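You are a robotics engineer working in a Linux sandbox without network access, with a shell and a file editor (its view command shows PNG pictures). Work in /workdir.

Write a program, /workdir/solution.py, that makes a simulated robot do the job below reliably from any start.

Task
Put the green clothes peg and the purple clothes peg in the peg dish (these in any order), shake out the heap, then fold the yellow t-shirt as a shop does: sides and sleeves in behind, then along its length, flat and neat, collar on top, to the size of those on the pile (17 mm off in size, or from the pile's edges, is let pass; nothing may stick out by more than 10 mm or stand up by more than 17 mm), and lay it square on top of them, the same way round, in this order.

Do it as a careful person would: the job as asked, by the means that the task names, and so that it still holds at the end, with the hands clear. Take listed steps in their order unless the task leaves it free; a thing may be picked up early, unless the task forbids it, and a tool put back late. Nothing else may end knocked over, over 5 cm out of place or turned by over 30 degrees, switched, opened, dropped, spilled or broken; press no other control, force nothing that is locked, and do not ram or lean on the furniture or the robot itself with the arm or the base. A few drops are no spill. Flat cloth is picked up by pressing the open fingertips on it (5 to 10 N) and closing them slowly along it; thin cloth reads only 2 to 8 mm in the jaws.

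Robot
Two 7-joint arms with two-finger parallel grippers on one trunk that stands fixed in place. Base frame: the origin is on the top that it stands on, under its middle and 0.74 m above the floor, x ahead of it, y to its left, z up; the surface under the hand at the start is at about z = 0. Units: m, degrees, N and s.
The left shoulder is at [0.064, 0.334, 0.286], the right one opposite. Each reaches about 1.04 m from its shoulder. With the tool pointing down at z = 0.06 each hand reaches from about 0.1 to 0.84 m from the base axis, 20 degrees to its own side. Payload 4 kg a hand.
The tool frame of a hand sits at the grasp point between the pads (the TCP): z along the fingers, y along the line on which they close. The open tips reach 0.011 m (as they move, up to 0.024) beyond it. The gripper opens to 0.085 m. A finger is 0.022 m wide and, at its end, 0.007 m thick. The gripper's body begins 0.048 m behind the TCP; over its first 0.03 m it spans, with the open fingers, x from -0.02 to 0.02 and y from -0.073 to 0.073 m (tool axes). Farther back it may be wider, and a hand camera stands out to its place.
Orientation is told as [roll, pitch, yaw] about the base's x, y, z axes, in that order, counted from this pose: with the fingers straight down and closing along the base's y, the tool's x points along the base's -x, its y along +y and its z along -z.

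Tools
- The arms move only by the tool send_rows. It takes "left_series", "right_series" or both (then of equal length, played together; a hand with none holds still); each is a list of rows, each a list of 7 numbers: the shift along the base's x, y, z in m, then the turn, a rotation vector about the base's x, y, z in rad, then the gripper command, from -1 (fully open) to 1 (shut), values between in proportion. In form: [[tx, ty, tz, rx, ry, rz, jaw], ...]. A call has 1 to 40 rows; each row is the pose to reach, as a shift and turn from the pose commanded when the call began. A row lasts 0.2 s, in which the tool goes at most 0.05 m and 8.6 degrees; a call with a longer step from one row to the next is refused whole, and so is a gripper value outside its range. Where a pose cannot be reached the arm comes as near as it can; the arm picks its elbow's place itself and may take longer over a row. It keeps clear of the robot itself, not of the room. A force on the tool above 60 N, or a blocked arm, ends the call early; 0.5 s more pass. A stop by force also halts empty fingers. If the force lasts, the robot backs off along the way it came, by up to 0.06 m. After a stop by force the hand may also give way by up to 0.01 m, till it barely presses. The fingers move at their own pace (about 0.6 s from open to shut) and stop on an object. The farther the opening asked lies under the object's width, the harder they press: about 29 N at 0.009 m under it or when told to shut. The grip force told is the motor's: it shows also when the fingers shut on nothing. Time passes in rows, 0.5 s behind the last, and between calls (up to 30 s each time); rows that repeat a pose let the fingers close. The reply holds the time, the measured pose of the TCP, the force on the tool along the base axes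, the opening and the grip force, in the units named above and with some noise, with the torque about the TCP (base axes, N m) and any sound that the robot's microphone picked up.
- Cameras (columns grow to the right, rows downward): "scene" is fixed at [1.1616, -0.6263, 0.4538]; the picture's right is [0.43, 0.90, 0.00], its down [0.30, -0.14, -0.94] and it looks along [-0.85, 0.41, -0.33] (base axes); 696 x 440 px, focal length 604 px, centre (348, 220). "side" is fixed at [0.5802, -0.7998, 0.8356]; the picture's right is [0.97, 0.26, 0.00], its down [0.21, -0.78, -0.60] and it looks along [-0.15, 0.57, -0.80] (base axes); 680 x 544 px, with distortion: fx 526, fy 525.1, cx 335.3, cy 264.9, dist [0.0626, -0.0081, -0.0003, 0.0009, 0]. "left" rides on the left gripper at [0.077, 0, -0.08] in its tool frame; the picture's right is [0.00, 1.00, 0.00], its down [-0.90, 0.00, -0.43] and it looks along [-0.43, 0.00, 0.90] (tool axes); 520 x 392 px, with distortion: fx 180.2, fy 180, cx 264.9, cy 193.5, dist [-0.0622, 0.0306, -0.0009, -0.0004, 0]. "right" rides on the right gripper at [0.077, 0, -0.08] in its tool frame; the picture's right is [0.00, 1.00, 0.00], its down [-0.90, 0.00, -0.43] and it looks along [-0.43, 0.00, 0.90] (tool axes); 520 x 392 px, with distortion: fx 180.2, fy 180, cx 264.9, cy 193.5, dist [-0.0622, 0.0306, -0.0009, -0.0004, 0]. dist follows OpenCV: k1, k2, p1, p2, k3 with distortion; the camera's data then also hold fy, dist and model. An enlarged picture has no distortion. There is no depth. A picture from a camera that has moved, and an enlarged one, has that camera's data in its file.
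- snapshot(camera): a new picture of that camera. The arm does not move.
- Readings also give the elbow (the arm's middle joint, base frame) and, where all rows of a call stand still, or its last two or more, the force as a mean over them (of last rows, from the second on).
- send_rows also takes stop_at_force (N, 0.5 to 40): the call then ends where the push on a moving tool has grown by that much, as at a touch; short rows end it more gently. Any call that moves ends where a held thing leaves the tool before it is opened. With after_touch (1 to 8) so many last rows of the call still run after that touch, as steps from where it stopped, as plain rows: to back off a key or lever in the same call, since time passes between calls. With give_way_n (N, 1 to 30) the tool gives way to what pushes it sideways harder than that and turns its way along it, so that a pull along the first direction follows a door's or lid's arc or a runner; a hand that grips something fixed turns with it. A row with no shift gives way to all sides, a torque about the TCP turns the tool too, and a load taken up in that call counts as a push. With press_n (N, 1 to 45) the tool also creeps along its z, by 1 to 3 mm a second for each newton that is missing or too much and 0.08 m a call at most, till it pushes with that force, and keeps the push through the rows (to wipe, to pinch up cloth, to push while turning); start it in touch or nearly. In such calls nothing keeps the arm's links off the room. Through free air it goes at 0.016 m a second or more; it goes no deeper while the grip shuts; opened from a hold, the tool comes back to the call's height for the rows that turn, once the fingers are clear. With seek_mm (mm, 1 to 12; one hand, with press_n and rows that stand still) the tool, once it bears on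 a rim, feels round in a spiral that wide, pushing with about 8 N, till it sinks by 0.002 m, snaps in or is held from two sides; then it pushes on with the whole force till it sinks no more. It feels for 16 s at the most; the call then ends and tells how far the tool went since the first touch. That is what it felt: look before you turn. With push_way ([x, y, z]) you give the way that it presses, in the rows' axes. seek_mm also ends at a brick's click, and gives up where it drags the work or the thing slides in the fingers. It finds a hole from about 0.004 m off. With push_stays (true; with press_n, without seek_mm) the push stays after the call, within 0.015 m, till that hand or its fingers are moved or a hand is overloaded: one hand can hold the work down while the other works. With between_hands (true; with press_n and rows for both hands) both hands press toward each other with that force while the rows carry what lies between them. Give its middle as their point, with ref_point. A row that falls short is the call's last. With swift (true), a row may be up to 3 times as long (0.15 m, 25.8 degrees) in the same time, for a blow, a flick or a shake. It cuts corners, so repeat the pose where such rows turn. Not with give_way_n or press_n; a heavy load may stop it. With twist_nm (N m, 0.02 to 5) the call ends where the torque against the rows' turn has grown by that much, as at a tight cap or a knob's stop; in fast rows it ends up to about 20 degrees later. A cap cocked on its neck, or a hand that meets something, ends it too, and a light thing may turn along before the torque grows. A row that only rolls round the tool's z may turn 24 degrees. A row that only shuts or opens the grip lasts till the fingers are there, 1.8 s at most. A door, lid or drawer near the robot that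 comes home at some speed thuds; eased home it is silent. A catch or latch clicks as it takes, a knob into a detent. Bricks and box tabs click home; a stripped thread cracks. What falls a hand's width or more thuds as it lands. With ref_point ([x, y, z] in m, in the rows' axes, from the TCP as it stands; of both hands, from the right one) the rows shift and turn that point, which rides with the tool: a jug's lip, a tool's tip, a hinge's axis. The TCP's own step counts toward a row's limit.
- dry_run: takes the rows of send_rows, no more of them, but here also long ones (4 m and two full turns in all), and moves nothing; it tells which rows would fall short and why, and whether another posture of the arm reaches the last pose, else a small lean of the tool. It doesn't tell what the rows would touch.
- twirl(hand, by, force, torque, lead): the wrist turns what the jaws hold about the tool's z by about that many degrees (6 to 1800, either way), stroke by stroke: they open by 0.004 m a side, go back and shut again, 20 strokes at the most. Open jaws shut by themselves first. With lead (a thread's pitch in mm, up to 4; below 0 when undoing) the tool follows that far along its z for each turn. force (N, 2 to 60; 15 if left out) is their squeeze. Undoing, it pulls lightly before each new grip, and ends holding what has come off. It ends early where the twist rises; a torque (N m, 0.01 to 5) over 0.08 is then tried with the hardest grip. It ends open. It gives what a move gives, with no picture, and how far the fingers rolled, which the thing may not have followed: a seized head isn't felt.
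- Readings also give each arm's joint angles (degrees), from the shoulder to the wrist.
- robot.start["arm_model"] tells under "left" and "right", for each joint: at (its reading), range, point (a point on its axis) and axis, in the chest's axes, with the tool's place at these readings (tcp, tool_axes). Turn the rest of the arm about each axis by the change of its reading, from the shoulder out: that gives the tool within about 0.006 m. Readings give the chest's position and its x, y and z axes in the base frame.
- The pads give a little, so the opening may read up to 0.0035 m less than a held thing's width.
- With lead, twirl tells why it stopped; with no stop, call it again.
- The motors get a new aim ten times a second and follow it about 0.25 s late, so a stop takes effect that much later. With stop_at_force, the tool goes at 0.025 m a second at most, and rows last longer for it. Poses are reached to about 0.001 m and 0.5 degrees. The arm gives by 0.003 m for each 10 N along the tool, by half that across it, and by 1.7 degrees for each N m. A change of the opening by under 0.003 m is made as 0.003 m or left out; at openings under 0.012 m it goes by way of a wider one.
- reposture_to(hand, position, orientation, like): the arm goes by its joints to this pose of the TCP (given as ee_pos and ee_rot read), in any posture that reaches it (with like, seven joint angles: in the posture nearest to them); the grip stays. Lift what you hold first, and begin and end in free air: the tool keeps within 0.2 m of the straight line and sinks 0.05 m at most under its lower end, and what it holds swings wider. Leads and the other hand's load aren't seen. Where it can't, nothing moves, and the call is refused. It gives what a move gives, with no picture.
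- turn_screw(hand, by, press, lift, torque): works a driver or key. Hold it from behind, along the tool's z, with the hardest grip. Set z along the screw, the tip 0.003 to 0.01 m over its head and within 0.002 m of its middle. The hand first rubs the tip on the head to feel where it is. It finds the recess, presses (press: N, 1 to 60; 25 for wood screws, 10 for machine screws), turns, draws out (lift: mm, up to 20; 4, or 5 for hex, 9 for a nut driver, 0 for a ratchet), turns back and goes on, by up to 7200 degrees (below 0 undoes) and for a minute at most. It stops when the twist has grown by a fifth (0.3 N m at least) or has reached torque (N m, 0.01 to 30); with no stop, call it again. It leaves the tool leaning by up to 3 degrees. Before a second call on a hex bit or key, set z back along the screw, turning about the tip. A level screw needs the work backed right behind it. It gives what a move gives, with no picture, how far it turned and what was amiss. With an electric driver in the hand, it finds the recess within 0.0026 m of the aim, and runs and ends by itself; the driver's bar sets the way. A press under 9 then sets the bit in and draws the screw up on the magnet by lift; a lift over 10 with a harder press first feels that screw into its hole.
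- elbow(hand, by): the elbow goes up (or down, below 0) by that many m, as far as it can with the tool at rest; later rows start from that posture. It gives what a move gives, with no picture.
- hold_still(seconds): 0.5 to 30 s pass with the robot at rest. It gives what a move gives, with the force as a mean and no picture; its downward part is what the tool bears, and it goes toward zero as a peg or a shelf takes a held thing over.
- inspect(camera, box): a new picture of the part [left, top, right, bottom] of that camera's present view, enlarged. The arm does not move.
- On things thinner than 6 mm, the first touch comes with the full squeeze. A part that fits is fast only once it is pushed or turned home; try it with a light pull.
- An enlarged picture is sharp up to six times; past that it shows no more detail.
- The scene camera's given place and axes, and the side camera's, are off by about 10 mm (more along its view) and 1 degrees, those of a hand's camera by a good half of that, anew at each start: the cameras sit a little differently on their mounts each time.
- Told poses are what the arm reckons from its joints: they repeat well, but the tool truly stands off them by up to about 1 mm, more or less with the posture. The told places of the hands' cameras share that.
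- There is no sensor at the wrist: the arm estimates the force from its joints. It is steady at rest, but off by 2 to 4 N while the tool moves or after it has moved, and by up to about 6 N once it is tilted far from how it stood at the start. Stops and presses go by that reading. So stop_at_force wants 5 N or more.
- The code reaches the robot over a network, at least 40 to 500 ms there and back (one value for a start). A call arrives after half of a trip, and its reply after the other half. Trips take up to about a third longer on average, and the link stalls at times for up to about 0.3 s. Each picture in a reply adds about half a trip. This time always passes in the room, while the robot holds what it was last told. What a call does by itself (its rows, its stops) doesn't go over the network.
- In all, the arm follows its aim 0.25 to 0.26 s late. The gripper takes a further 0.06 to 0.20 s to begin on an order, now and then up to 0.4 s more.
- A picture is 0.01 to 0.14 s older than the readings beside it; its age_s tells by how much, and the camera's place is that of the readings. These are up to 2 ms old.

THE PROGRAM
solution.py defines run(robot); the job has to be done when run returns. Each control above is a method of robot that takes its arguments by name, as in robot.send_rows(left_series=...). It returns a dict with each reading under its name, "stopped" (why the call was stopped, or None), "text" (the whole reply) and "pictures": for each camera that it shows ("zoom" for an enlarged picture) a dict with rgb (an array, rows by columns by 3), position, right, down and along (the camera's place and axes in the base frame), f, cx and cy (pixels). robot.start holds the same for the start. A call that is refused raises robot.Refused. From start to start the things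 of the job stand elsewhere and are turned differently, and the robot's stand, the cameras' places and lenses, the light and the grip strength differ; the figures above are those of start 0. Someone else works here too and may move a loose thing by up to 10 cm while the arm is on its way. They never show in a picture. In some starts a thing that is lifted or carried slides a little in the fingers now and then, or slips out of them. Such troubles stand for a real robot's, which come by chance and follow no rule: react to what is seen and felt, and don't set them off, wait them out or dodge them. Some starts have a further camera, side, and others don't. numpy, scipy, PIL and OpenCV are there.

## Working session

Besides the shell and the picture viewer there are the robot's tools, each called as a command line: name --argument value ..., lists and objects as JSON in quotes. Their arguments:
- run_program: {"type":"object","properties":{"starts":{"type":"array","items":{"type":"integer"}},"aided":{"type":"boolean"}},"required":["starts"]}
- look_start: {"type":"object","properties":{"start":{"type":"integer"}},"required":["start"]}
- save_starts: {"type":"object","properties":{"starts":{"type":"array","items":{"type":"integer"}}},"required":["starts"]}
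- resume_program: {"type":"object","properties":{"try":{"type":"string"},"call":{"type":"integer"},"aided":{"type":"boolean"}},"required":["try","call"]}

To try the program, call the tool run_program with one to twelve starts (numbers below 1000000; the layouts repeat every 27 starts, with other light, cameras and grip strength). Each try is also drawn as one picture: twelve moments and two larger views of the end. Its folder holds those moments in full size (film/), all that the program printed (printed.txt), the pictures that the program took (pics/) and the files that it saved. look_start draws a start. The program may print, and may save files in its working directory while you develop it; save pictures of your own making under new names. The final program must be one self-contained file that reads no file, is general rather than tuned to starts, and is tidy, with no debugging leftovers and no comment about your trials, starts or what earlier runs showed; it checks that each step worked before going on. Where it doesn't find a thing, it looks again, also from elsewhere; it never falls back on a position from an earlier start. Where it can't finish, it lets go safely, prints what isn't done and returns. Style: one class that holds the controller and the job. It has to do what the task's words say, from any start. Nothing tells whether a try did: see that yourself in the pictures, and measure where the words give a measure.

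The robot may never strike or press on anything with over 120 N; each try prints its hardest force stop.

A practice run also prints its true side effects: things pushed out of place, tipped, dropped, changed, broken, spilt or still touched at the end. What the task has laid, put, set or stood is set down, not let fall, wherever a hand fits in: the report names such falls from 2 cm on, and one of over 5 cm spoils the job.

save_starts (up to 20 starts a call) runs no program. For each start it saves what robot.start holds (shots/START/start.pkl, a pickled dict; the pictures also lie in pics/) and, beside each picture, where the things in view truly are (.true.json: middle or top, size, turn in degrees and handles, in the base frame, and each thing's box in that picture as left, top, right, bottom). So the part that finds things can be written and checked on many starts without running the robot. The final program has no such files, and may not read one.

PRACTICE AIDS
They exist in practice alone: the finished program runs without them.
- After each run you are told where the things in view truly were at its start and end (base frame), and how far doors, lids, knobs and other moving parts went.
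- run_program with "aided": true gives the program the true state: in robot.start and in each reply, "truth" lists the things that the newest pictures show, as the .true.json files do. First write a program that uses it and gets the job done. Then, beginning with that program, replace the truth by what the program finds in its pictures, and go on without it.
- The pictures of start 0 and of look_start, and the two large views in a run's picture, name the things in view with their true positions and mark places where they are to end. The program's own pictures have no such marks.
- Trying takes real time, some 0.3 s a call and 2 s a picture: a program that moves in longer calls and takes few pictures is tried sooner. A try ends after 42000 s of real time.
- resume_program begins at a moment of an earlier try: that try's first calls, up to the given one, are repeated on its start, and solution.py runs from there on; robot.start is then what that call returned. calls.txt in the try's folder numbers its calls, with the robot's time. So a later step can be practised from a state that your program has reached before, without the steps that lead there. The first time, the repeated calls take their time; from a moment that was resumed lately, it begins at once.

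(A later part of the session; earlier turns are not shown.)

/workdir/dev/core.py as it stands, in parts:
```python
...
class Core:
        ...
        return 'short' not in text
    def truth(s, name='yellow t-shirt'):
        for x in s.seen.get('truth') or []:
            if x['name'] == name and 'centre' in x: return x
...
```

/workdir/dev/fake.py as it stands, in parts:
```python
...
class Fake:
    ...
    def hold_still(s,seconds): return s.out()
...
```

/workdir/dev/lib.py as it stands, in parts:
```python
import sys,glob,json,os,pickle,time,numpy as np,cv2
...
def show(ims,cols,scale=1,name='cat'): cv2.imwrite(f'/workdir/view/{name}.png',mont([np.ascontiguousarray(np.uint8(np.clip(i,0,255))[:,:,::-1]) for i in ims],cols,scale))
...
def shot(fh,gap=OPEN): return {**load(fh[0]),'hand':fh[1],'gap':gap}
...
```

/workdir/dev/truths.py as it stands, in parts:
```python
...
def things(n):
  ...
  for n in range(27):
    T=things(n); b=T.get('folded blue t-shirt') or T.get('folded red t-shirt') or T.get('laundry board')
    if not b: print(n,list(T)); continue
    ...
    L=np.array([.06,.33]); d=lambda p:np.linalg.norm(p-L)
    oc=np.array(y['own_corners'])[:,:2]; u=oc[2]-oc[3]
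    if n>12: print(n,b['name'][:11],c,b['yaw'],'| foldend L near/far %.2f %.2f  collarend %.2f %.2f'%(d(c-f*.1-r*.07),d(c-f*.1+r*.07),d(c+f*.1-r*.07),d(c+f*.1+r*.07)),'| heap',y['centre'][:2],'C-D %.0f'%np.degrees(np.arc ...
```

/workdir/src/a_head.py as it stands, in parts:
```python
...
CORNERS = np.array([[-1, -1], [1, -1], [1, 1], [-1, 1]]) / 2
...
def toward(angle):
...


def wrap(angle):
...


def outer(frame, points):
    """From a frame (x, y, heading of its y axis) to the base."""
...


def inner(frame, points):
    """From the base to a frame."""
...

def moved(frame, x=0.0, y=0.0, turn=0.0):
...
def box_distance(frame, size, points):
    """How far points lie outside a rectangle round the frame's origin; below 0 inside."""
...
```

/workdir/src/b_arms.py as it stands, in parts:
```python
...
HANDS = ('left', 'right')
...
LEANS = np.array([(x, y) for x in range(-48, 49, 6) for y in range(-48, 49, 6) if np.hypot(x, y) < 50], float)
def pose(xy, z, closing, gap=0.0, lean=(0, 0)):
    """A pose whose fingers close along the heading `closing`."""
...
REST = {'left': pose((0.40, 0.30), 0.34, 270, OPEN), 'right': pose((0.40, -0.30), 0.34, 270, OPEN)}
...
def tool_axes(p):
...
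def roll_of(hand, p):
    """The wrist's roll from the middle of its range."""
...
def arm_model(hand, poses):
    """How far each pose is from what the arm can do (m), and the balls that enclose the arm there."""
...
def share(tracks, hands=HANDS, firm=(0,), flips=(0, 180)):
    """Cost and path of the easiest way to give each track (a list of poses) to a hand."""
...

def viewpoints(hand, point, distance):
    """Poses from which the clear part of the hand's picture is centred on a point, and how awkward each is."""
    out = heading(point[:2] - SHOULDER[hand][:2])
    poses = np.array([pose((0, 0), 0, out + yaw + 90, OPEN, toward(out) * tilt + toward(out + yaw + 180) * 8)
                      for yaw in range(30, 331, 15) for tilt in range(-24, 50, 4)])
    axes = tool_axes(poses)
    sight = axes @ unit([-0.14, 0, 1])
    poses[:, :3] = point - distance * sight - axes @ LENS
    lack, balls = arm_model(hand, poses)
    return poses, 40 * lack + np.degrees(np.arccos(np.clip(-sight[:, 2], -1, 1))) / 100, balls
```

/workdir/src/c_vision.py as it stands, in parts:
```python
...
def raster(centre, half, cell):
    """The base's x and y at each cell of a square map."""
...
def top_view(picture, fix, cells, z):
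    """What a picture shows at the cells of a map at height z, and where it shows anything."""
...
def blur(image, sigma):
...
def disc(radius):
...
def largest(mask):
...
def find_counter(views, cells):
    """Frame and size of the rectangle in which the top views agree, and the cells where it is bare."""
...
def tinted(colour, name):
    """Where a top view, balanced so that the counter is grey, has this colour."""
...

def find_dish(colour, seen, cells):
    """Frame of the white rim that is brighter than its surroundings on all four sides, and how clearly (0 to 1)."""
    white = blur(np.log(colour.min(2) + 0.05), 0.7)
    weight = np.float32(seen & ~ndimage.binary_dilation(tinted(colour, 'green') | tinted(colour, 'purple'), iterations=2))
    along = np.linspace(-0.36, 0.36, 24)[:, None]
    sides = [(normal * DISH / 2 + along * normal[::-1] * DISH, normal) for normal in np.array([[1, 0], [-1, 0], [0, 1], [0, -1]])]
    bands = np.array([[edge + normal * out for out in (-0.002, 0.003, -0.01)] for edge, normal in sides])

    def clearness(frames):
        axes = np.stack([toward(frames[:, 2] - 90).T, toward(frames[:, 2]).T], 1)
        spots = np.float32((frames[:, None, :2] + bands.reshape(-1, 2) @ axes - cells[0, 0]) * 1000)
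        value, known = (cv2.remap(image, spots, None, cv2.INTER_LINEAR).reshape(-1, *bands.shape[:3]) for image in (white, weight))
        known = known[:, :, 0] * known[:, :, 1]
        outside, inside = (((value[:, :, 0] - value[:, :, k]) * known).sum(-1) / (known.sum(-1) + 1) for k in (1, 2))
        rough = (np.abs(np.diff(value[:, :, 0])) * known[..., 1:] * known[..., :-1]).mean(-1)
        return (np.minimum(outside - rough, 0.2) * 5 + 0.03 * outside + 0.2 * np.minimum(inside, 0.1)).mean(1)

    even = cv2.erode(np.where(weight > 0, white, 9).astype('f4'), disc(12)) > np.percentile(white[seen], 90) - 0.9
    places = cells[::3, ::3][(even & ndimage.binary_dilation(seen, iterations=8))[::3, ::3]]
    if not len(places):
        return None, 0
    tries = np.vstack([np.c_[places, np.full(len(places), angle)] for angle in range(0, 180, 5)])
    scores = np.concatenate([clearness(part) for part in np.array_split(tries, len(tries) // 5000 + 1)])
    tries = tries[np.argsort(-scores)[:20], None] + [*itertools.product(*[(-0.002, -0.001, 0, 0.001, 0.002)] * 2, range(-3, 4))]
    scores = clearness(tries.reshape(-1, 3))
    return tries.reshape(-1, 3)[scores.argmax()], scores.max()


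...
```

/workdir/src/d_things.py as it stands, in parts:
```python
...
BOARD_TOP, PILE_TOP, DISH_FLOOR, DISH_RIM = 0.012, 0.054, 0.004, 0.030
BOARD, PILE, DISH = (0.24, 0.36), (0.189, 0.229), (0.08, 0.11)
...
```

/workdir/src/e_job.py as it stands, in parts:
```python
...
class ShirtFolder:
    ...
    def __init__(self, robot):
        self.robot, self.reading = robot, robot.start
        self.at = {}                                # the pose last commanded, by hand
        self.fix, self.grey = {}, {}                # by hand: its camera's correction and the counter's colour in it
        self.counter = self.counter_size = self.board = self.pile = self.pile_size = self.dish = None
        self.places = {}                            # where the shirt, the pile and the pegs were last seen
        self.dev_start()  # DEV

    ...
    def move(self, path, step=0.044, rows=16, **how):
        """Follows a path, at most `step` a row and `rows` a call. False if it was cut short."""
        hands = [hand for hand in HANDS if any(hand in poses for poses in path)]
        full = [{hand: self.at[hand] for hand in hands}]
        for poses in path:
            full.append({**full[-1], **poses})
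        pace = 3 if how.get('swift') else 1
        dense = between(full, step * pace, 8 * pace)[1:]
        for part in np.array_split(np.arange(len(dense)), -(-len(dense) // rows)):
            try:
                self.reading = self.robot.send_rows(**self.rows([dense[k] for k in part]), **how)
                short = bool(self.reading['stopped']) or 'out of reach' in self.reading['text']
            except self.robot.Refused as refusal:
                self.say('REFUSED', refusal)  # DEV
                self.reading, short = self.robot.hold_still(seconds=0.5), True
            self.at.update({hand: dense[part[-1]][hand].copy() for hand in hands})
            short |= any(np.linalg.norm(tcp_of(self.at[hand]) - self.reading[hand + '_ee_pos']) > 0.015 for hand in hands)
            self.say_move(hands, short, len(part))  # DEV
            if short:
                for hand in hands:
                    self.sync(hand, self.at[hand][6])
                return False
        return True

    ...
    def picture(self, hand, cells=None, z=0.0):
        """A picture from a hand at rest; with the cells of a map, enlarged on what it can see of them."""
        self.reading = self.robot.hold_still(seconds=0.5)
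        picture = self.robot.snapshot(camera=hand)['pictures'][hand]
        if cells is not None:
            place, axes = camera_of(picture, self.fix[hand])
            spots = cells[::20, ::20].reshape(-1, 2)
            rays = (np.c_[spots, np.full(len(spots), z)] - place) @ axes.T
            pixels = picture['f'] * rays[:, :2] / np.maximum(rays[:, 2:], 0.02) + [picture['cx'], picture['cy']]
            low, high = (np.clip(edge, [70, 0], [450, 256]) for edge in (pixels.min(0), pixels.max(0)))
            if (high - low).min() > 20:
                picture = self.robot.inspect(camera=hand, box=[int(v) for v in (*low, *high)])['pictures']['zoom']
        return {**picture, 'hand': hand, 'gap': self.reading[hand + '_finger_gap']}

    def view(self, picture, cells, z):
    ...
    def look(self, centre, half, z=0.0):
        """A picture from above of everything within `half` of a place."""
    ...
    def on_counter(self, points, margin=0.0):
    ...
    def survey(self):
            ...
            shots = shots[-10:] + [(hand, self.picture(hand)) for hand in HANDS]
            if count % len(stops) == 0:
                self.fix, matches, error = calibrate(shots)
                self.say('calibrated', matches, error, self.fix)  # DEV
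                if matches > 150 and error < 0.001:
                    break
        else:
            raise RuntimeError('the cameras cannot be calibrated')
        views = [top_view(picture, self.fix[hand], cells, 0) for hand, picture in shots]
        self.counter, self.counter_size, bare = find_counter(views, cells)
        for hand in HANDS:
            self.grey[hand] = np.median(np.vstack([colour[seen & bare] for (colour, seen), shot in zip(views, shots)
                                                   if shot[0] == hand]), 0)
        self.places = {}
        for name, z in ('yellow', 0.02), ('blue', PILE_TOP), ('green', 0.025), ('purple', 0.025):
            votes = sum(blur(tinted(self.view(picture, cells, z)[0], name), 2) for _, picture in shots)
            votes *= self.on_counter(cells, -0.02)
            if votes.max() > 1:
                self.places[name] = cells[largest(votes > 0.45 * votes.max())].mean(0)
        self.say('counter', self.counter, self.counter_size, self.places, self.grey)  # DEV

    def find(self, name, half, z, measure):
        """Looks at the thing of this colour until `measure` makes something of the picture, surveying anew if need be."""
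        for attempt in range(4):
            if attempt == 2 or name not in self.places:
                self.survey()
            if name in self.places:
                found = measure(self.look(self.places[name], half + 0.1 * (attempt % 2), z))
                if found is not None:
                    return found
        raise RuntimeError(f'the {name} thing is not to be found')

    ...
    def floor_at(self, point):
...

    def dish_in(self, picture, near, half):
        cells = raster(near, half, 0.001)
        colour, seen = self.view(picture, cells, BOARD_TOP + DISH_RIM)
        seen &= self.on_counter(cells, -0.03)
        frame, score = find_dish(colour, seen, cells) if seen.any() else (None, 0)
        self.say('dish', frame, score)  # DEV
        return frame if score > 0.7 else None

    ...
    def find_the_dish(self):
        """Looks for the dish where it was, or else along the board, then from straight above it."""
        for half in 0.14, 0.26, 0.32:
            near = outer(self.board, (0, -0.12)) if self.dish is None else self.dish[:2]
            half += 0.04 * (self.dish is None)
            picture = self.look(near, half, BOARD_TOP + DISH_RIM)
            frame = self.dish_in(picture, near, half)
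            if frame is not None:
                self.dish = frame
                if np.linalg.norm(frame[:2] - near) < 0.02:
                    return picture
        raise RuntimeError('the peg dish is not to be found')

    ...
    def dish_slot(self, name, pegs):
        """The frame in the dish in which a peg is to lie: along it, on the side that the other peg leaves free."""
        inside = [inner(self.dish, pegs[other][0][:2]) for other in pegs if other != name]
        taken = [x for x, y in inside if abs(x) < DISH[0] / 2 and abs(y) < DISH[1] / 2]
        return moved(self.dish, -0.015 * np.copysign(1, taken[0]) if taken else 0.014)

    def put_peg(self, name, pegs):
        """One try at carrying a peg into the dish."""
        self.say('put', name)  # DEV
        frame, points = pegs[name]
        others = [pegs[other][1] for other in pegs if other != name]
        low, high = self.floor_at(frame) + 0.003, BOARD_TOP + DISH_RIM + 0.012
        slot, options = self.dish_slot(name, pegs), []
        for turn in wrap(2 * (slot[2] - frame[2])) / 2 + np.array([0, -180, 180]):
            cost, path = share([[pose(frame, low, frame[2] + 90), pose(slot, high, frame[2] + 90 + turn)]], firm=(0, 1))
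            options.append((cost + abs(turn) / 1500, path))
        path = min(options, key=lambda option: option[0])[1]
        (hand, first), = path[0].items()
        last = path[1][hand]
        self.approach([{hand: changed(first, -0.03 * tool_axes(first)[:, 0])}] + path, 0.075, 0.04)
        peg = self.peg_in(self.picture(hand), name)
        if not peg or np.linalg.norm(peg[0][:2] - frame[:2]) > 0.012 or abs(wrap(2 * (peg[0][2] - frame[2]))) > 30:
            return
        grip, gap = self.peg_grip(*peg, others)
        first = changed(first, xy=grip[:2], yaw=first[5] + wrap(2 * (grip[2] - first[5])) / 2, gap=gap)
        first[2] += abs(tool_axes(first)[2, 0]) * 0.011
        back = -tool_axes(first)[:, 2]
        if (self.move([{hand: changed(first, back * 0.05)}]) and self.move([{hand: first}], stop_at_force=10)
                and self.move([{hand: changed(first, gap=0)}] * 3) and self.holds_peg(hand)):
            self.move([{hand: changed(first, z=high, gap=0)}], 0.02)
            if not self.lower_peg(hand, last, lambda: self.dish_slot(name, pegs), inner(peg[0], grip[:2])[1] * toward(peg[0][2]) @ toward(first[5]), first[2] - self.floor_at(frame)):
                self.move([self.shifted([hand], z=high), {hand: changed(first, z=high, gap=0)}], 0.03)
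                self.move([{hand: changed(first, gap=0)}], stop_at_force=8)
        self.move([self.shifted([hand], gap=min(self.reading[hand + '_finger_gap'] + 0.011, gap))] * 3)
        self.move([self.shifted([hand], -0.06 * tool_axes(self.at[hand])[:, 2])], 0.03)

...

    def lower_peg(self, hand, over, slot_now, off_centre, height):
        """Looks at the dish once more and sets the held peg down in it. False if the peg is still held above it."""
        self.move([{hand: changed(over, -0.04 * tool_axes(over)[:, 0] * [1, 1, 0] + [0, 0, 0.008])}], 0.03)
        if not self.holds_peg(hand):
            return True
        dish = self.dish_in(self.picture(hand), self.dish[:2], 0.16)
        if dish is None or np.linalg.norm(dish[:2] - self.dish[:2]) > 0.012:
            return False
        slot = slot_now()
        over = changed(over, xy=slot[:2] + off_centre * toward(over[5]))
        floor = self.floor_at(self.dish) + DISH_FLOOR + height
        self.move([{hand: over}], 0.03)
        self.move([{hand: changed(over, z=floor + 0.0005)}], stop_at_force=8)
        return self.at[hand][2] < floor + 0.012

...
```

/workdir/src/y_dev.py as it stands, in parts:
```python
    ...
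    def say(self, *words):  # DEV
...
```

View /workdir/view/cat.png

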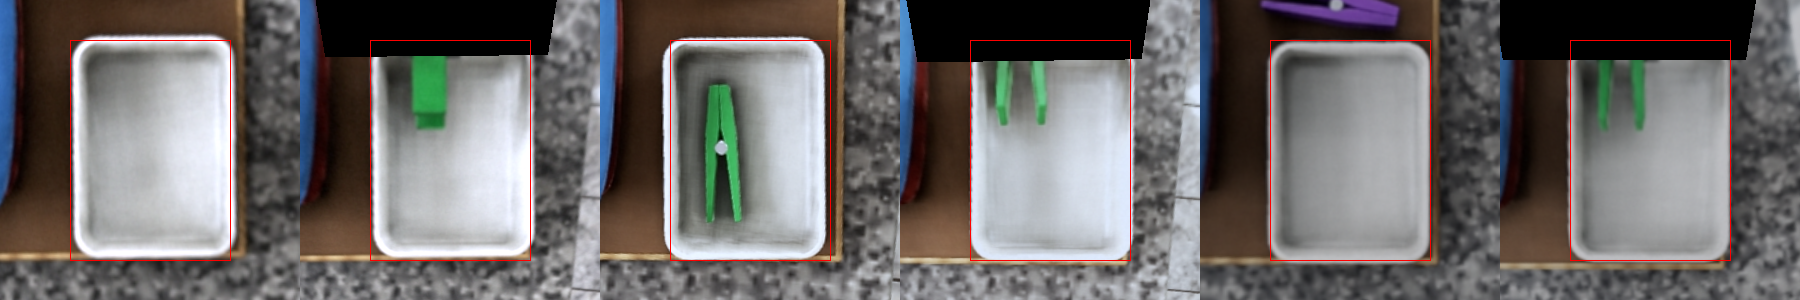

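```bash
cd /workdir; python3 - <<'E'
s=open('src/c_vision.py').read()
s=s.replace('''def find_dish(colour, seen, cells):
    """Frame of the white rim that is brighter than its surroundings on all four sides, and how clearly (0 to 1)."""''','''def find_dish(colour, seen, cells, guess=None):
    """Frame of the rim that is whiter than its surroundings, and how clearly: about a quarter for each side."""''')
a=s.index("    even = cv2.erode"); b=s.index("    scores = clearness(tries.reshape")
s=s[:a]+'''    if guess is None:
        even = cv2.erode(np.where(weight > 0, white, 9).astype('f4'), disc(12)) > np.percentile(white[seen], 90) - 0.9
        places = np.vstack([cells[0, 0], cells[::3, ::3][(even & seen)[::3, ::3]]])
        tries = np.vstack([np.c_[places, np.full(len(places), angle)] for angle in range(0, 180, 5)])
        scores = np.concatenate([clearness(part) for part in np.array_split(tries, len(tries) // 5000 + 1)])
        guess = tries[np.argsort(-scores)[:20], None]
    tries = guess + np.array([*itertools.product(*[np.arange(-3, 4) / 1000] * 2, range(-3, 4))])
'''+s[b:]
open('src/c_vision.py','w').write(s)

s=open('src/b_arms.py').read()
s=s.replace('''def viewpoints(''','''def carry(track):
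    """Cost and path of the easiest way for one hand to follow a track while what it holds stays level."""
    best = np.inf, None
    for hand, turn in itertools.product(HANDS, (0, 180)):
        poses = np.array(track)
        poses[:, 5] += wrap(roll_of(hand, poses[0]) + turn) - roll_of(hand, poses[0])
        tries = np.repeat(poses[:, None], len(LEANS), 1)
        for p in tries:
            p[:, 3:5] = LEANS @ [toward(p[0, 5] + 90), toward(p[0, 5])] / 2
        roll = np.abs(roll_of(hand, poses)).max()
        cost = (sum(40 * arm_model(hand, p)[0] for p in tries) + np.hypot(*LEANS.T) / 400 + np.abs(LEANS[:, 0]) / 200
                + roll / 5000 + (roll > 165) * 100)
        best = min(best, (cost.min(), [{hand: p} for p in tries[:, cost.argmin()]]), key=lambda found: found[0])
    return best


def viewpoints(''')
open('src/b_arms.py','w').write(s)

s=open('src/e_job.py').read()
s=s.replace("share([[pose(frame, low, frame[2] + 90), pose(slot, high, frame[2] + 90 + turn)]], firm=(0, 1))","carry([pose(frame, low, frame[2] + 90), pose(slot, high, frame[2] + 90 + turn)])")
s=s.replace("def dish_in(self, picture, near, half):","def dish_in(self, picture, near, half, guess=None):").replace("find_dish(colour, seen, cells) if","find_dish(colour, seen, cells, guess) if").replace("score > 0.7 else","score > (0.93 if guess is None else 0.66) else")
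s=s.replace("""        dish = self.dish_in(self.picture(hand), self.dish[:2], 0.16)
        if dish is None or np.linalg.norm(dish[:2] - self.dish[:2]) > 0.012:
            return False
        slot = slot_now()
""","""        if self.dish_in(self.picture(hand), self.dish[:2], 0.1, self.dish) is None:
            return False
""").replace("def lower_peg(self, hand, over, slot_now, off_centre, height):","def lower_peg(self, hand, over, off_centre, height):").replace("xy=slot[:2] + off_centre","xy=over[:2] + off_centre")
s=s.replace("""            if not self.lower_peg(hand, last, lambda: self.dish_slot(name, pegs), inner(peg[0], grip[:2])[1] * toward(peg[0][2]) @ toward(first[5]), first[2] - self.floor_at(frame)):
""","""            if not self.lower_peg(hand, last, (grip - peg[0])[:2] @ toward(first[5]), first[2] - self.floor_at(frame)):
""").replace("if taken else 0.014)","if taken else 0.013)").replace("_finger_gap'] + 0.011, gap)","_finger_gap'] + 0.008, gap)")
s=s.replace("first[2] += abs(tool_axes(first)[2, 0]) * 0.011","first[2] += np.abs(tool_axes(first)[2, :2]) @ [0.011, 0.012]")
s=s.replace("if np.linalg.norm(frame[:2] - near) < 0.02:","if np.linalg.norm(frame[:2] - near) < 0.02 and half < 0.15:").replace("""        for half in 0.14, 0.26, 0.32:
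            near = outer(self.board, (0, -0.12)) if self.dish is None else self.dish[:2]
            half += 0.04 * (self.dish is None)
            picture = self.look(near, half, BOARD_TOP + DISH_RIM)
            frame = self.dish_in(picture, near, half)
            if frame is not None:
""","""        half = 0.2 if self.dish is None else 0.14
        for _ in range(6):
            near = self.board[:2] * 2 - self.pile[:2] if self.dish is None else self.dish[:2]
            picture = self.look(near, half, BOARD_TOP + DISH_RIM)
            frame = self.dish_in(picture, near, half)
            if frame is None:
                half = min(half + 0.08, 0.34)
            else:
""").replace("""half < 0.15:
                    return picture
""","""half < 0.15:
                    return picture
                half = 0.14
""").replace("or else along the board, then","or else on the board's free end, then")
s=s.replace("        self.reading = self.robot.hold_still(seconds=0.5)\n        picture = self.robot.snapshot","        if not self.still:\n            self.reading, self.still = self.robot.hold_still(seconds=0.5), True\n        picture = self.robot.snapshot")
s=s.replace("        pace = 3 if how.get('swift') else 1\n","        pace, self.still = 3 if how.get('swift') else 1, False\n").replace("self.robot, self.reading = robot, robot.start","self.robot, self.reading, self.still = robot, robot.start, False")
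a=s.index("        views = [top_view(picture, self.fix[hand], cells, 0)"); b=s.index("    def find(self")
s=s[:a]+'''        views = [top_view(picture, self.fix[hand], cells, 0) for hand, picture in shots]
        self.counter, self.counter_size, bare = find_counter(views, cells)
        for hand in HANDS:
            self.grey[hand] = np.median(np.vstack([colour[seen & bare] for (colour, seen), shot in zip(views, shots)
                                                   if shot[0] == hand]), 0)
        self.places = {}
        for name, z in ('yellow', 0.02), ('blue', PILE_TOP), ('green', 0.025), ('purple', 0.025):
            votes = sum(blur(tinted(self.view(picture, cells, z)[0], name), 2) for _, picture in shots)
            votes *= self.on_counter(cells, -0.02)
            if votes.max() > 0.8:
                self.places[name] = cells[largest(votes > 0.45 * votes.max())].mean(0)
        if 'yellow' in self.places:     # the counter goes on behind the shirt
            for half in 0.2, 0.3:
                picture = self.look(self.places['yellow'], half)
                views.append(top_view(picture, self.fix[picture['hand']], cells, 0))
            self.counter, self.counter_size, _ = find_counter(views, cells)
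        self.say('counter', self.counter, self.counter_size, self.places, self.grey)  # DEV

'''+s[b:]
open('src/e_job.py','w').write(s)
E
cat > dev/layouts.py <<'E'
"""approximate counters and true boards of all layouts, for offline planning"""
from lib import *
FAR={1:.675,3:.765,6:.68,7:.57,9:.665,10:.775,11:.675,12:.76,13:.855,17:.785,18:.785,21:.572,22:.785,23:.665,25:.655,26:.567}
TURN={0:(-45,.825,-.255),2:(-45,.915,-.455),15:(-45,.82,-.36),16:(-45,.78,-.27),19:(-45,.775,-.44),20:(-45,.77,-.40),4:(45,.845,-.38),5:(45,.82,-.51),8:(45,.885,-.39),14:(45,.79,-.40),24:(45,.865,-.51)}
def layout(n):
    n%=27; T=things(n); a,far,right=TURN.get(n) or (0,FAR[n],-.406)
    j=object.__new__(ShirtFolder); j.say=lambda *a:None
    j.counter=np.array([*(toward(a)*(far-.55)+toward(a+90)*(right+.4)),a]); j.counter_size=np.array([.8,1.1])
    fr=lambda t:np.array([*t['centre'][:2],t['yaw']+90])
    b=T.get('laundry board'); p=T.get('folded blue t-shirt')
    j.board=fr(b) if b else moved(fr(p),0,-.051) if p else {13:np.array([.70,-.21,90.]),16:np.array([.30,-.46,48.])}[n]
    j.pile=moved(j.board,.002,.051); j.pile_size=np.array(PILE); j.dish=moved(j.board,.057,-.13,90)
    j.heap=np.array(T['yellow t-shirt']['own_corners'])[:,:2]; j.at={h:p.copy() for h,p in REST.items()}; j.places={}
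    return j
def draw(j,polys,dots=(),label=''):
    im=np.full((260,300,3),40,'u1'); px=lambda P:np.int32(np.c_[150-np.array(P)[...,1].ravel()*190,215-np.array(P)[...,0].ravel()*190])
    cv2.fillPoly(im,[px(outer(j.counter,CORNERS*j.counter_size))],(130,130,130)); cv2.fillPoly(im,[px(outer(j.board,CORNERS*BOARD))],(120,70,30)); cv2.fillPoly(im,[px(outer(j.pile,CORNERS*PILE))],(50,120,255))
    for p in px([[0,0],[.06,.33],[.06,-.33]]): cv2.circle(im,p,9,(255,255,255),-1)
    for P,c in polys: cv2.polylines(im,[px(P)],True,c,1,cv2.LINE_AA)
    for P,c in dots:
        for p in px(P): cv2.circle(im,p,2,c,-1)
    cv2.putText(im,label,(3,14),0,.45,(255,255,255),1); return im
E
cat > /tmp/t6.py <<'E'
import sys; sys.path.insert(0,'/workdir/dev')
from layouts import *
half=np.array([(0,0),(.155,0),(.16,.255),(.20,.255),(.245,.325),(.135,.40),(.05,.44),(0,.43)]); T=np.vstack([half,half[::-1]*[-1,1]])
D=np.vstack([np.linspace(a,b,max(2,int(np.linalg.norm(b-a)/.025)+1),endpoint=False) for a,b in zip(T,T[1:])])
ims=[]
for n in range(27):
    j=layout(n); cells=raster((.35,0),.9,.004)
    room=np.min([-box_distance(j.counter,j.counter_size,cells),box_distance(j.board,BOARD,cells)]+[np.linalg.norm(cells-c,axis=2)-.05 for c in([0,0],[.06,.33],[.06,-.33])],0)
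    C=raster((.35,0),.5,.01).reshape(-1,2); C=C[(C[:,0]>.2)&(np.abs(C[:,1])<.4)]; res=[]
    for A in range(-180,180,15):
        P=C[:,None]+outer(np.array([0,0,A+j.counter[2]]),D-[0,.22]); I=np.clip(np.int32((P-cells[0,0])/.004),0,449); m=room[I[...,1],I[...,0]].min(1); k=m.argmax(); res.append((m[k],A,P[k]))
    print('%2d %3d'%(n,j.counter[2]),' '.join('%3d'%(r[0]*1000) for r in res))
    b=max([r for r in res if abs(r[1])<=75],key=lambda r:r[0]); ims.append(draw(j,[(b[2],(255,255,0))],[(j.heap[2:],(255,0,0))],f'{n} A={b[1]} {b[0]*1000:.0f}'))
print('      ',' '.join('%3d'%(a%360) for a in range(-180,180,15)))
show(ims,7,0.9)
E
python3 /tmp/t6.py
```

```text
 0 -45  64  71  62  68  79  68  68  46  55  83  91  91  54  59  65  60  69  76  87  90  88  68  47  57
 1   0   1  23   8   3   0  -3  -4 -16  -3  -4 -10  -2 -19 -19 -10  11   5   2   1 -10  -4  -7 -19 -27
 2 -45  19  19  17  11  15  32  26  16  20   5   6  36  40  22  36  32  17  26  26  19   8  12  22  29
 3   0  -8  23  12   3   0   0   5  -6   1   0  -3  -2 -19  -7 -10  11  10   3   1   4   1  -2 -15 -21
 4  45  11  -4  -5 -10  21  36  17   0  -7  -3   7   8   0   9  16  16  13  -2  13   8  -4 -11  -3   8
 5  45  53  31  19  50  81  78  43  30  47  48  50  42  35  73  72  61  36  24  54  56  39  39  42  56
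 6   0  -2   1  -3 -18 -13   1   2 -10 -17 -20 -26  -2 -25 -26 -11  -2  -7 -16  13  -9 -18 -24 -32 -26
 7   0  -8  -2  -4 -20 -40 -10 -18 -31 -29 -30 -30  -4 -25 -27 -12  -2 -13 -22 -25 -17 -22 -29 -39 -31
 8  45  38  44  35  27  27  40  44  38  30  32  41  43  59  43  18  20  24  33  40  32  23  22  28  33
 9   0 -10   9   1  -1  -7  -6  -7 -27 -13 -13 -19  -2 -20 -26 -19   8   1  -6  -1  -7 -13 -13 -26 -32
10   0  -7  25  18  29  18  20  10   4  22  20  12   9   1   5   0  16  27  35  43  24   6   1   1   5
11   0   1  25  12  19   0  -5   4  -9   7   1  -2   0 -11  -9  -8  17  14  16  17  -1   1  -2  -7 -10
12   0  -3  25  15  26  14  12   8  -1  18  16  10   4  -2   1  -1  17  24  33  38  17   4   4   1   1
13   0  49  57  60  67  62  63  60  50  65  58  49  50  51  53  45  50  65  81  96  66  42  40  49  56
14  45  38  33  20   6  33  46  30  24  35  28  29  22   6  22  24  24  24  32  20  34  30  20  14  17
15 -45  56  52  42  44  48  51  36  34  46  43  42  52  45  54  50  37  42  64  69  63  51  31  39  52
16 -45  33  70  61  51  32  29  50  33  23  39  60  75  39  11  22  53  63  45  32  35  57  59  29  12
17   0  -1  30  21  32  24  26  13   6  26  24  20  10   8  11   3  17  33  43  48  25  13   8   9   9
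18   0  -1  25  18  29  14  15   9  -1  18  16  10   5   0   1  -1  17  27  33  40  17   6   6   1   1
19 -45   9  24  16  10   6   2   9  10   6   5   5  19  19  16   5   9  28  29  27  29  13   8  15  19
20 -45  27  39  28  22   7  13  25  22  26  25  24  26  13   5  17  21  34  31  32  32  31  13   5   1
21   0 -10  -2 -19 -42 -37 -11 -21 -31 -34 -34 -25 -14 -26 -25 -19 -10 -27 -32 -26  -6 -23 -39 -37 -38
22   0  10  37  29  39  27  26  16  13  36  31  27  20  14  16   9  17  41  52  60  32  20  11  17  15
23   0 -10  13   1  -3  -8   0 -10 -26 -14 -14 -18  -2 -25 -28 -18   7   0 -10  -7  -9 -14 -14 -27 -32
24  45  57  34  21  50  82  86  47  32  48  50  53  44  40  73  73  65  40  24  54  58  45  40  44  58
25   0   1  24  10   9   0  -8   0 -16   1  -1  -5  -2 -17 -17  -7  17  10   8   4 -10  -2  -2 -15 -20
26   0 -15  -2 -10 -21 -27  -1 -26 -37 -35 -34 -30 -14 -25 -28 -18  -8 -19 -29 -18 -15 -23 -35 -36 -28
       180 195 210 225 240 255 270 285 300 315 330 345   0  15  30  45  60  75  90 105 120 135 150 165
```

View /workdir/view/cat.png

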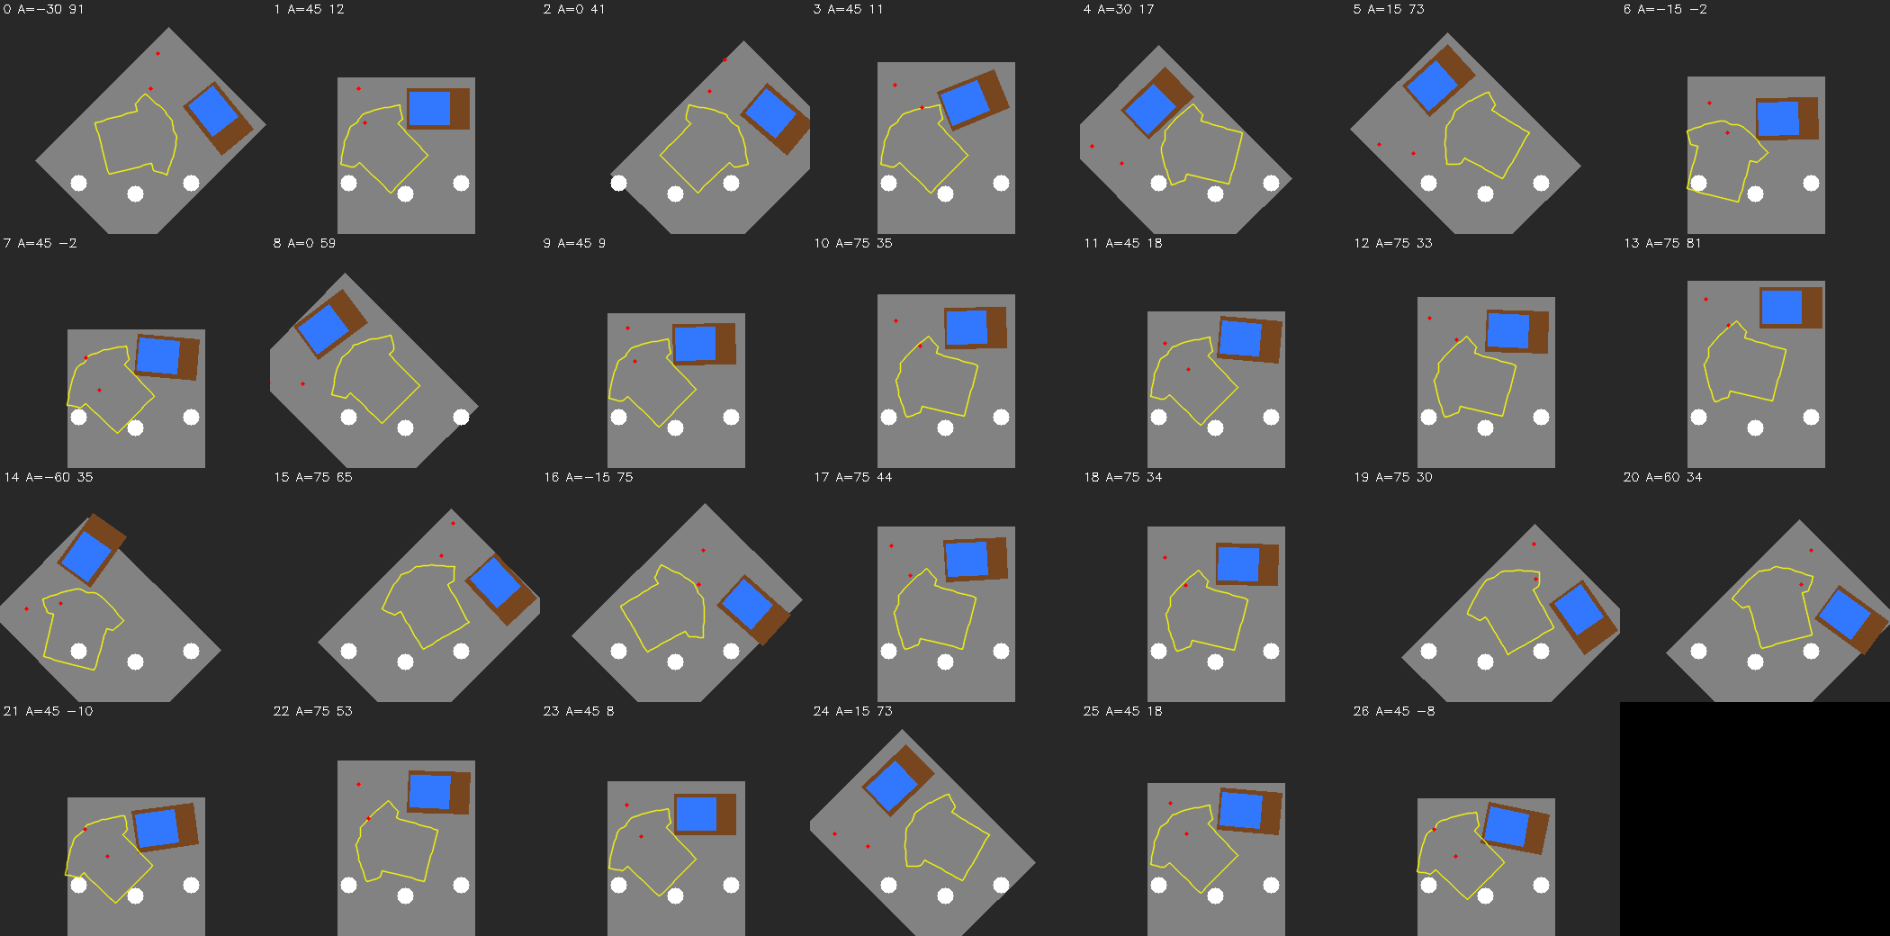

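```bash
cd /workdir; cat > /tmp/t7.py <<'E'
import sys; sys.path.insert(0,'/workdir/dev')
from layouts import *
half=np.array([(0,0),(.155,0),(.16,.255),(.20,.255),(.245,.325),(.135,.40),(.05,.44),(0,.43)]); T=np.vstack([half,half[::-1]*[-1,1]])
D=np.vstack([np.linspace(a,b,max(2,int(np.linalg.norm(b-a)/.025)+1),endpoint=False) for a,b in zip(T,T[1:])]+[[(x,y) for x in(-.08,0,.08) for y in(.07,.15,.22,.3,.37)]])
PIN=np.array([(s*x,y) for s in(-1,1) for x,y in((.165,.0),(.22,.31),(.07,.44))])
def side(F,s,pts):
    tr=[]
    for x,y in pts:
        R=x-.093; t=[pose(outer(F,(s*x,y)),0,F[2]-90)]
        for a,up in((95,.8),(180,0)): t.append(pose(outer(F,(s*(.093+R*np.cos(np.radians(a))),y)),.01+R*up,F[2]-90,0,toward(F[2]-90)*-s*-20*(a>100)*-1))
        tr.append(t)
    return tr
def collar(F): return [[pose(outer(F,(x,y)),z,F[2]) for y,z in((.4,0),(.22,.14),(.04,.03))] for x in(-.068,.068)]
def lay(F): return [[pose(outer(F,(x,y)),z,F[2]) for y,z in((.012,.01),(.25,.25),(.46,.45))] for x in(-.143,.143)]
def costs(F): return [share(t,firm=f)[0] for t,f in((lay(F),()),(side(F,-1,[(.14,.012),(.21,.31)]),(0,)),(side(F,1,[(.14,.012),(.21,.31)]),(0,)),(collar(F),(0,)))]
def work(n):
    j=layout(n); cells=raster((.35,0),.9,.004)
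    edge=-box_distance(j.counter,j.counter_size,cells); hard=np.min([box_distance(j.board,BOARD,cells)]+[np.linalg.norm(cells-c,axis=2)-.05 for c in([0,0],[.06,.33],[.06,-.33])],0)
    C=raster((.35,0),.5,.01).reshape(-1,2); C=C[(C[:,0]>.12)&(np.abs(C[:,1])<.45)]; res=[]
    for A in range(-180,180,15):
        def get(m,Q):
            I=np.clip(np.int32((C[:,None]+outer(np.array([0,0,A]),Q-[0,.22])-cells[0,0])/.004),0,449); return m[I[...,1],I[...,0]].min(1)
        m=np.min([get(hard,D),get(edge,D)+.04,get(edge,PIN)],0); ok=m>-.012
        if not ok.any(): continue
        hem=C-toward(A)*.22; sc=np.minimum(m,.025)-.1*np.maximum(0,.26-np.linalg.norm(hem,axis=1))-.02*np.linalg.norm(C-[.38,0],axis=1); k=sc.argmax()
        F=np.array([*hem[k],A]); c=costs(F); res.append((sum(c)+40*max(.02-m[k],0),A,m[k],F,c))
    res.sort(key=lambda r:r[0]); print('%2d %3d'%(n,j.counter[2]),' | '.join('A%d m%.0f %s'%(r[1],r[2]*1000,np.round(r[4],1)) for r in res[:3]),flush=True)
    return draw(j,[(outer(res[0][3],T),(255,255,0))],[(j.heap[2:],(255,0,0))],f'{n} A={res[0][1]} {res[0][0]:.1f}')
from multiprocessing import Pool
show(Pool(2).map(work,range(27)),7,0.9)
E
time OMP_NUM_THREADS=1 python3 /tmp/t7.py | sort -n
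```

```text
 0 -45 A-150 m32 [0.  0.  0.  0.3] | A150 m36 [0.  0.  0.  0.3] | A-135 m42 [0.  0.  0.  0.3]
 1   0 A45 m26 [0.3 0.8 0.1 0.4] | A30 m2 [0.5 0.1 0.  0.3] | A-45 m-5 [0.2 0.7 0.8 0.3]
 2 -45 A-135 m21 [0.1 0.  0.3 0.4] | A45 m21 [0.1 0.4 0.2 0.3] | A15 m14 [0.2 0.1 0.5 0.3]
 3   0 A45 m25 [0.3 0.8 0.1 0.4] | A-150 m12 [0.  0.  1.5 0.8] | A-45 m-1 [0.2 0.7 0.8 0.3]
 4  45 A-135 m16 [0.1 0.  0.1 0.3] | A15 m13 [0.2 0.1 0.1 0.3] | A-60 m28 [0.1 0.2 0.9 0.3]
 5  45 A-135 m31 [0.  0.  0.  0.3] | A135 m28 [0.  0.  0.  0.3] | A-150 m30 [0.  0.  0.  0.3]
 6   0 A15 m-10 [0.3 0.  0.  0.3] | A0 m-18 [0.3 0.1 0.  0.3] | A30 m2 [0.7 0.1 0.  0.8]
 7   0 A45 m5 [0.4 0.9 0.1 0.7] | A30 m2 [0.5 0.3 0.  2.4] | A-150 m-5 [0.3 0.  2.7 2. ]
 8  45 A135 m27 [0.1 0.1 0.  0.3] | A-135 m29 [0.1 0.  0.1 0.3] | A-30 m27 [0.2 0.3 0.1 0.3]
 9   0 A45 m18 [0.5 0.7 0.1 1.1] | A60 m2 [0.3 1.8 0.  1. ] | A-135 m-1 [1.  0.  1.  1.9]
10   0 A-135 m24 [0.1 0.  0.1 0.3] | A-120 m18 [0.6 0.  0.3 0.3] | A-45 m21 [0.2 0.3 0.5 0.3]
11   0 A-135 m15 [0.2 0.  0.1 0.4] | A30 m10 [0.3 0.1 0.  0.3] | A45 m26 [0.6 0.3 0.  0.3]
12   0 A-135 m22 [0.1 0.  0.1 0.3] | A45 m26 [0.4 0.4 0.  0.8] | A30 m1 [0.2 0.  0.  0.7]
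13   0 A-150 m28 [0.  0.  0.  0.3] | A-135 m28 [0.  0.  0.  0.3] | A135 m27 [0.  0.1 0.  0.3]
14  45 A135 m20 [0.1 0.1 0.  0.3] | A-135 m23 [0.1 0.  0.2 0.3] | A15 m19 [0.4 0.1 0.  0.3]
15 -45 A-135 m31 [0.  0.  0.  0.3] | A135 m26 [0.  0.1 0.  0.3] | A-30 m26 [0.2 0.  0.1 0.3]
16 -45 A150 m48 [0.  0.  0.  0.3] | A-135 m26 [0.  0.  0.  0.3] | A135 m44 [0.  0.  0.  0.3]
17   0 A-135 m28 [0.1 0.  0.2 0.3] | A-150 m21 [0.  0.  0.2 0.8] | A135 m17 [0.1 0.2 0.  0.6]
18   0 A-135 m23 [0.1 0.  0.1 0.3] | A45 m24 [0.4 0.3 0.  0.7] | A135 m13 [0.1 0.3 0.  0.8]
19 -45 A30 m28 [0.2 0.  0.3 0.3] | A135 m16 [0.2 0.1 0.  0.4] | A15 m28 [0.2 0.  0.3 0.3]
20 -45 A-135 m25 [0.1 0.  0.  0.3] | A135 m28 [0.1 0.2 0.  0.3] | A0 m24 [0.2 0.  0.2 0.3]
21   0 A30 m-10 [0.8 0.6 0.  1.2] | A45 m-1 [0.5 1.5 0.1 1.5] | A-180 m-4 [4.7 0.  1.4 3.1]
22   0 A-135 m27 [0.1 0.  0.1 0.3] | A135 m24 [0.1 0.1 0.  0.4] | A-120 m25 [0.3 0.  0.1 0.3]
23   0 A45 m18 [0.5 0.7 0.1 1.1] | A-45 m-15 [0.2 1.7 0.8 0.4] | A60 m-0 [0.6 2.3 0.  1.3]
24  45 A-150 m25 [0.  0.  0.  0.3] | A-135 m31 [0.  0.  0.  0.3] | A135 m28 [0.  0.  0.  0.3]
25   0 A45 m26 [0.5 0.5 0.  0.3] | A30 m10 [0.7 0.1 0.  0.3] | A-135 m9 [0.6 0.  0.6 1. ]
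26   0 A30 m-3 [0.5 0.7 0.  0.9] | A45 m0 [0.5 1.5 0.1 1.5] | A-180 m-6 [2.8 0.  0.9 2.5]
real	5m17.913s
user	8m51.046s
sys	0m50.010s
```

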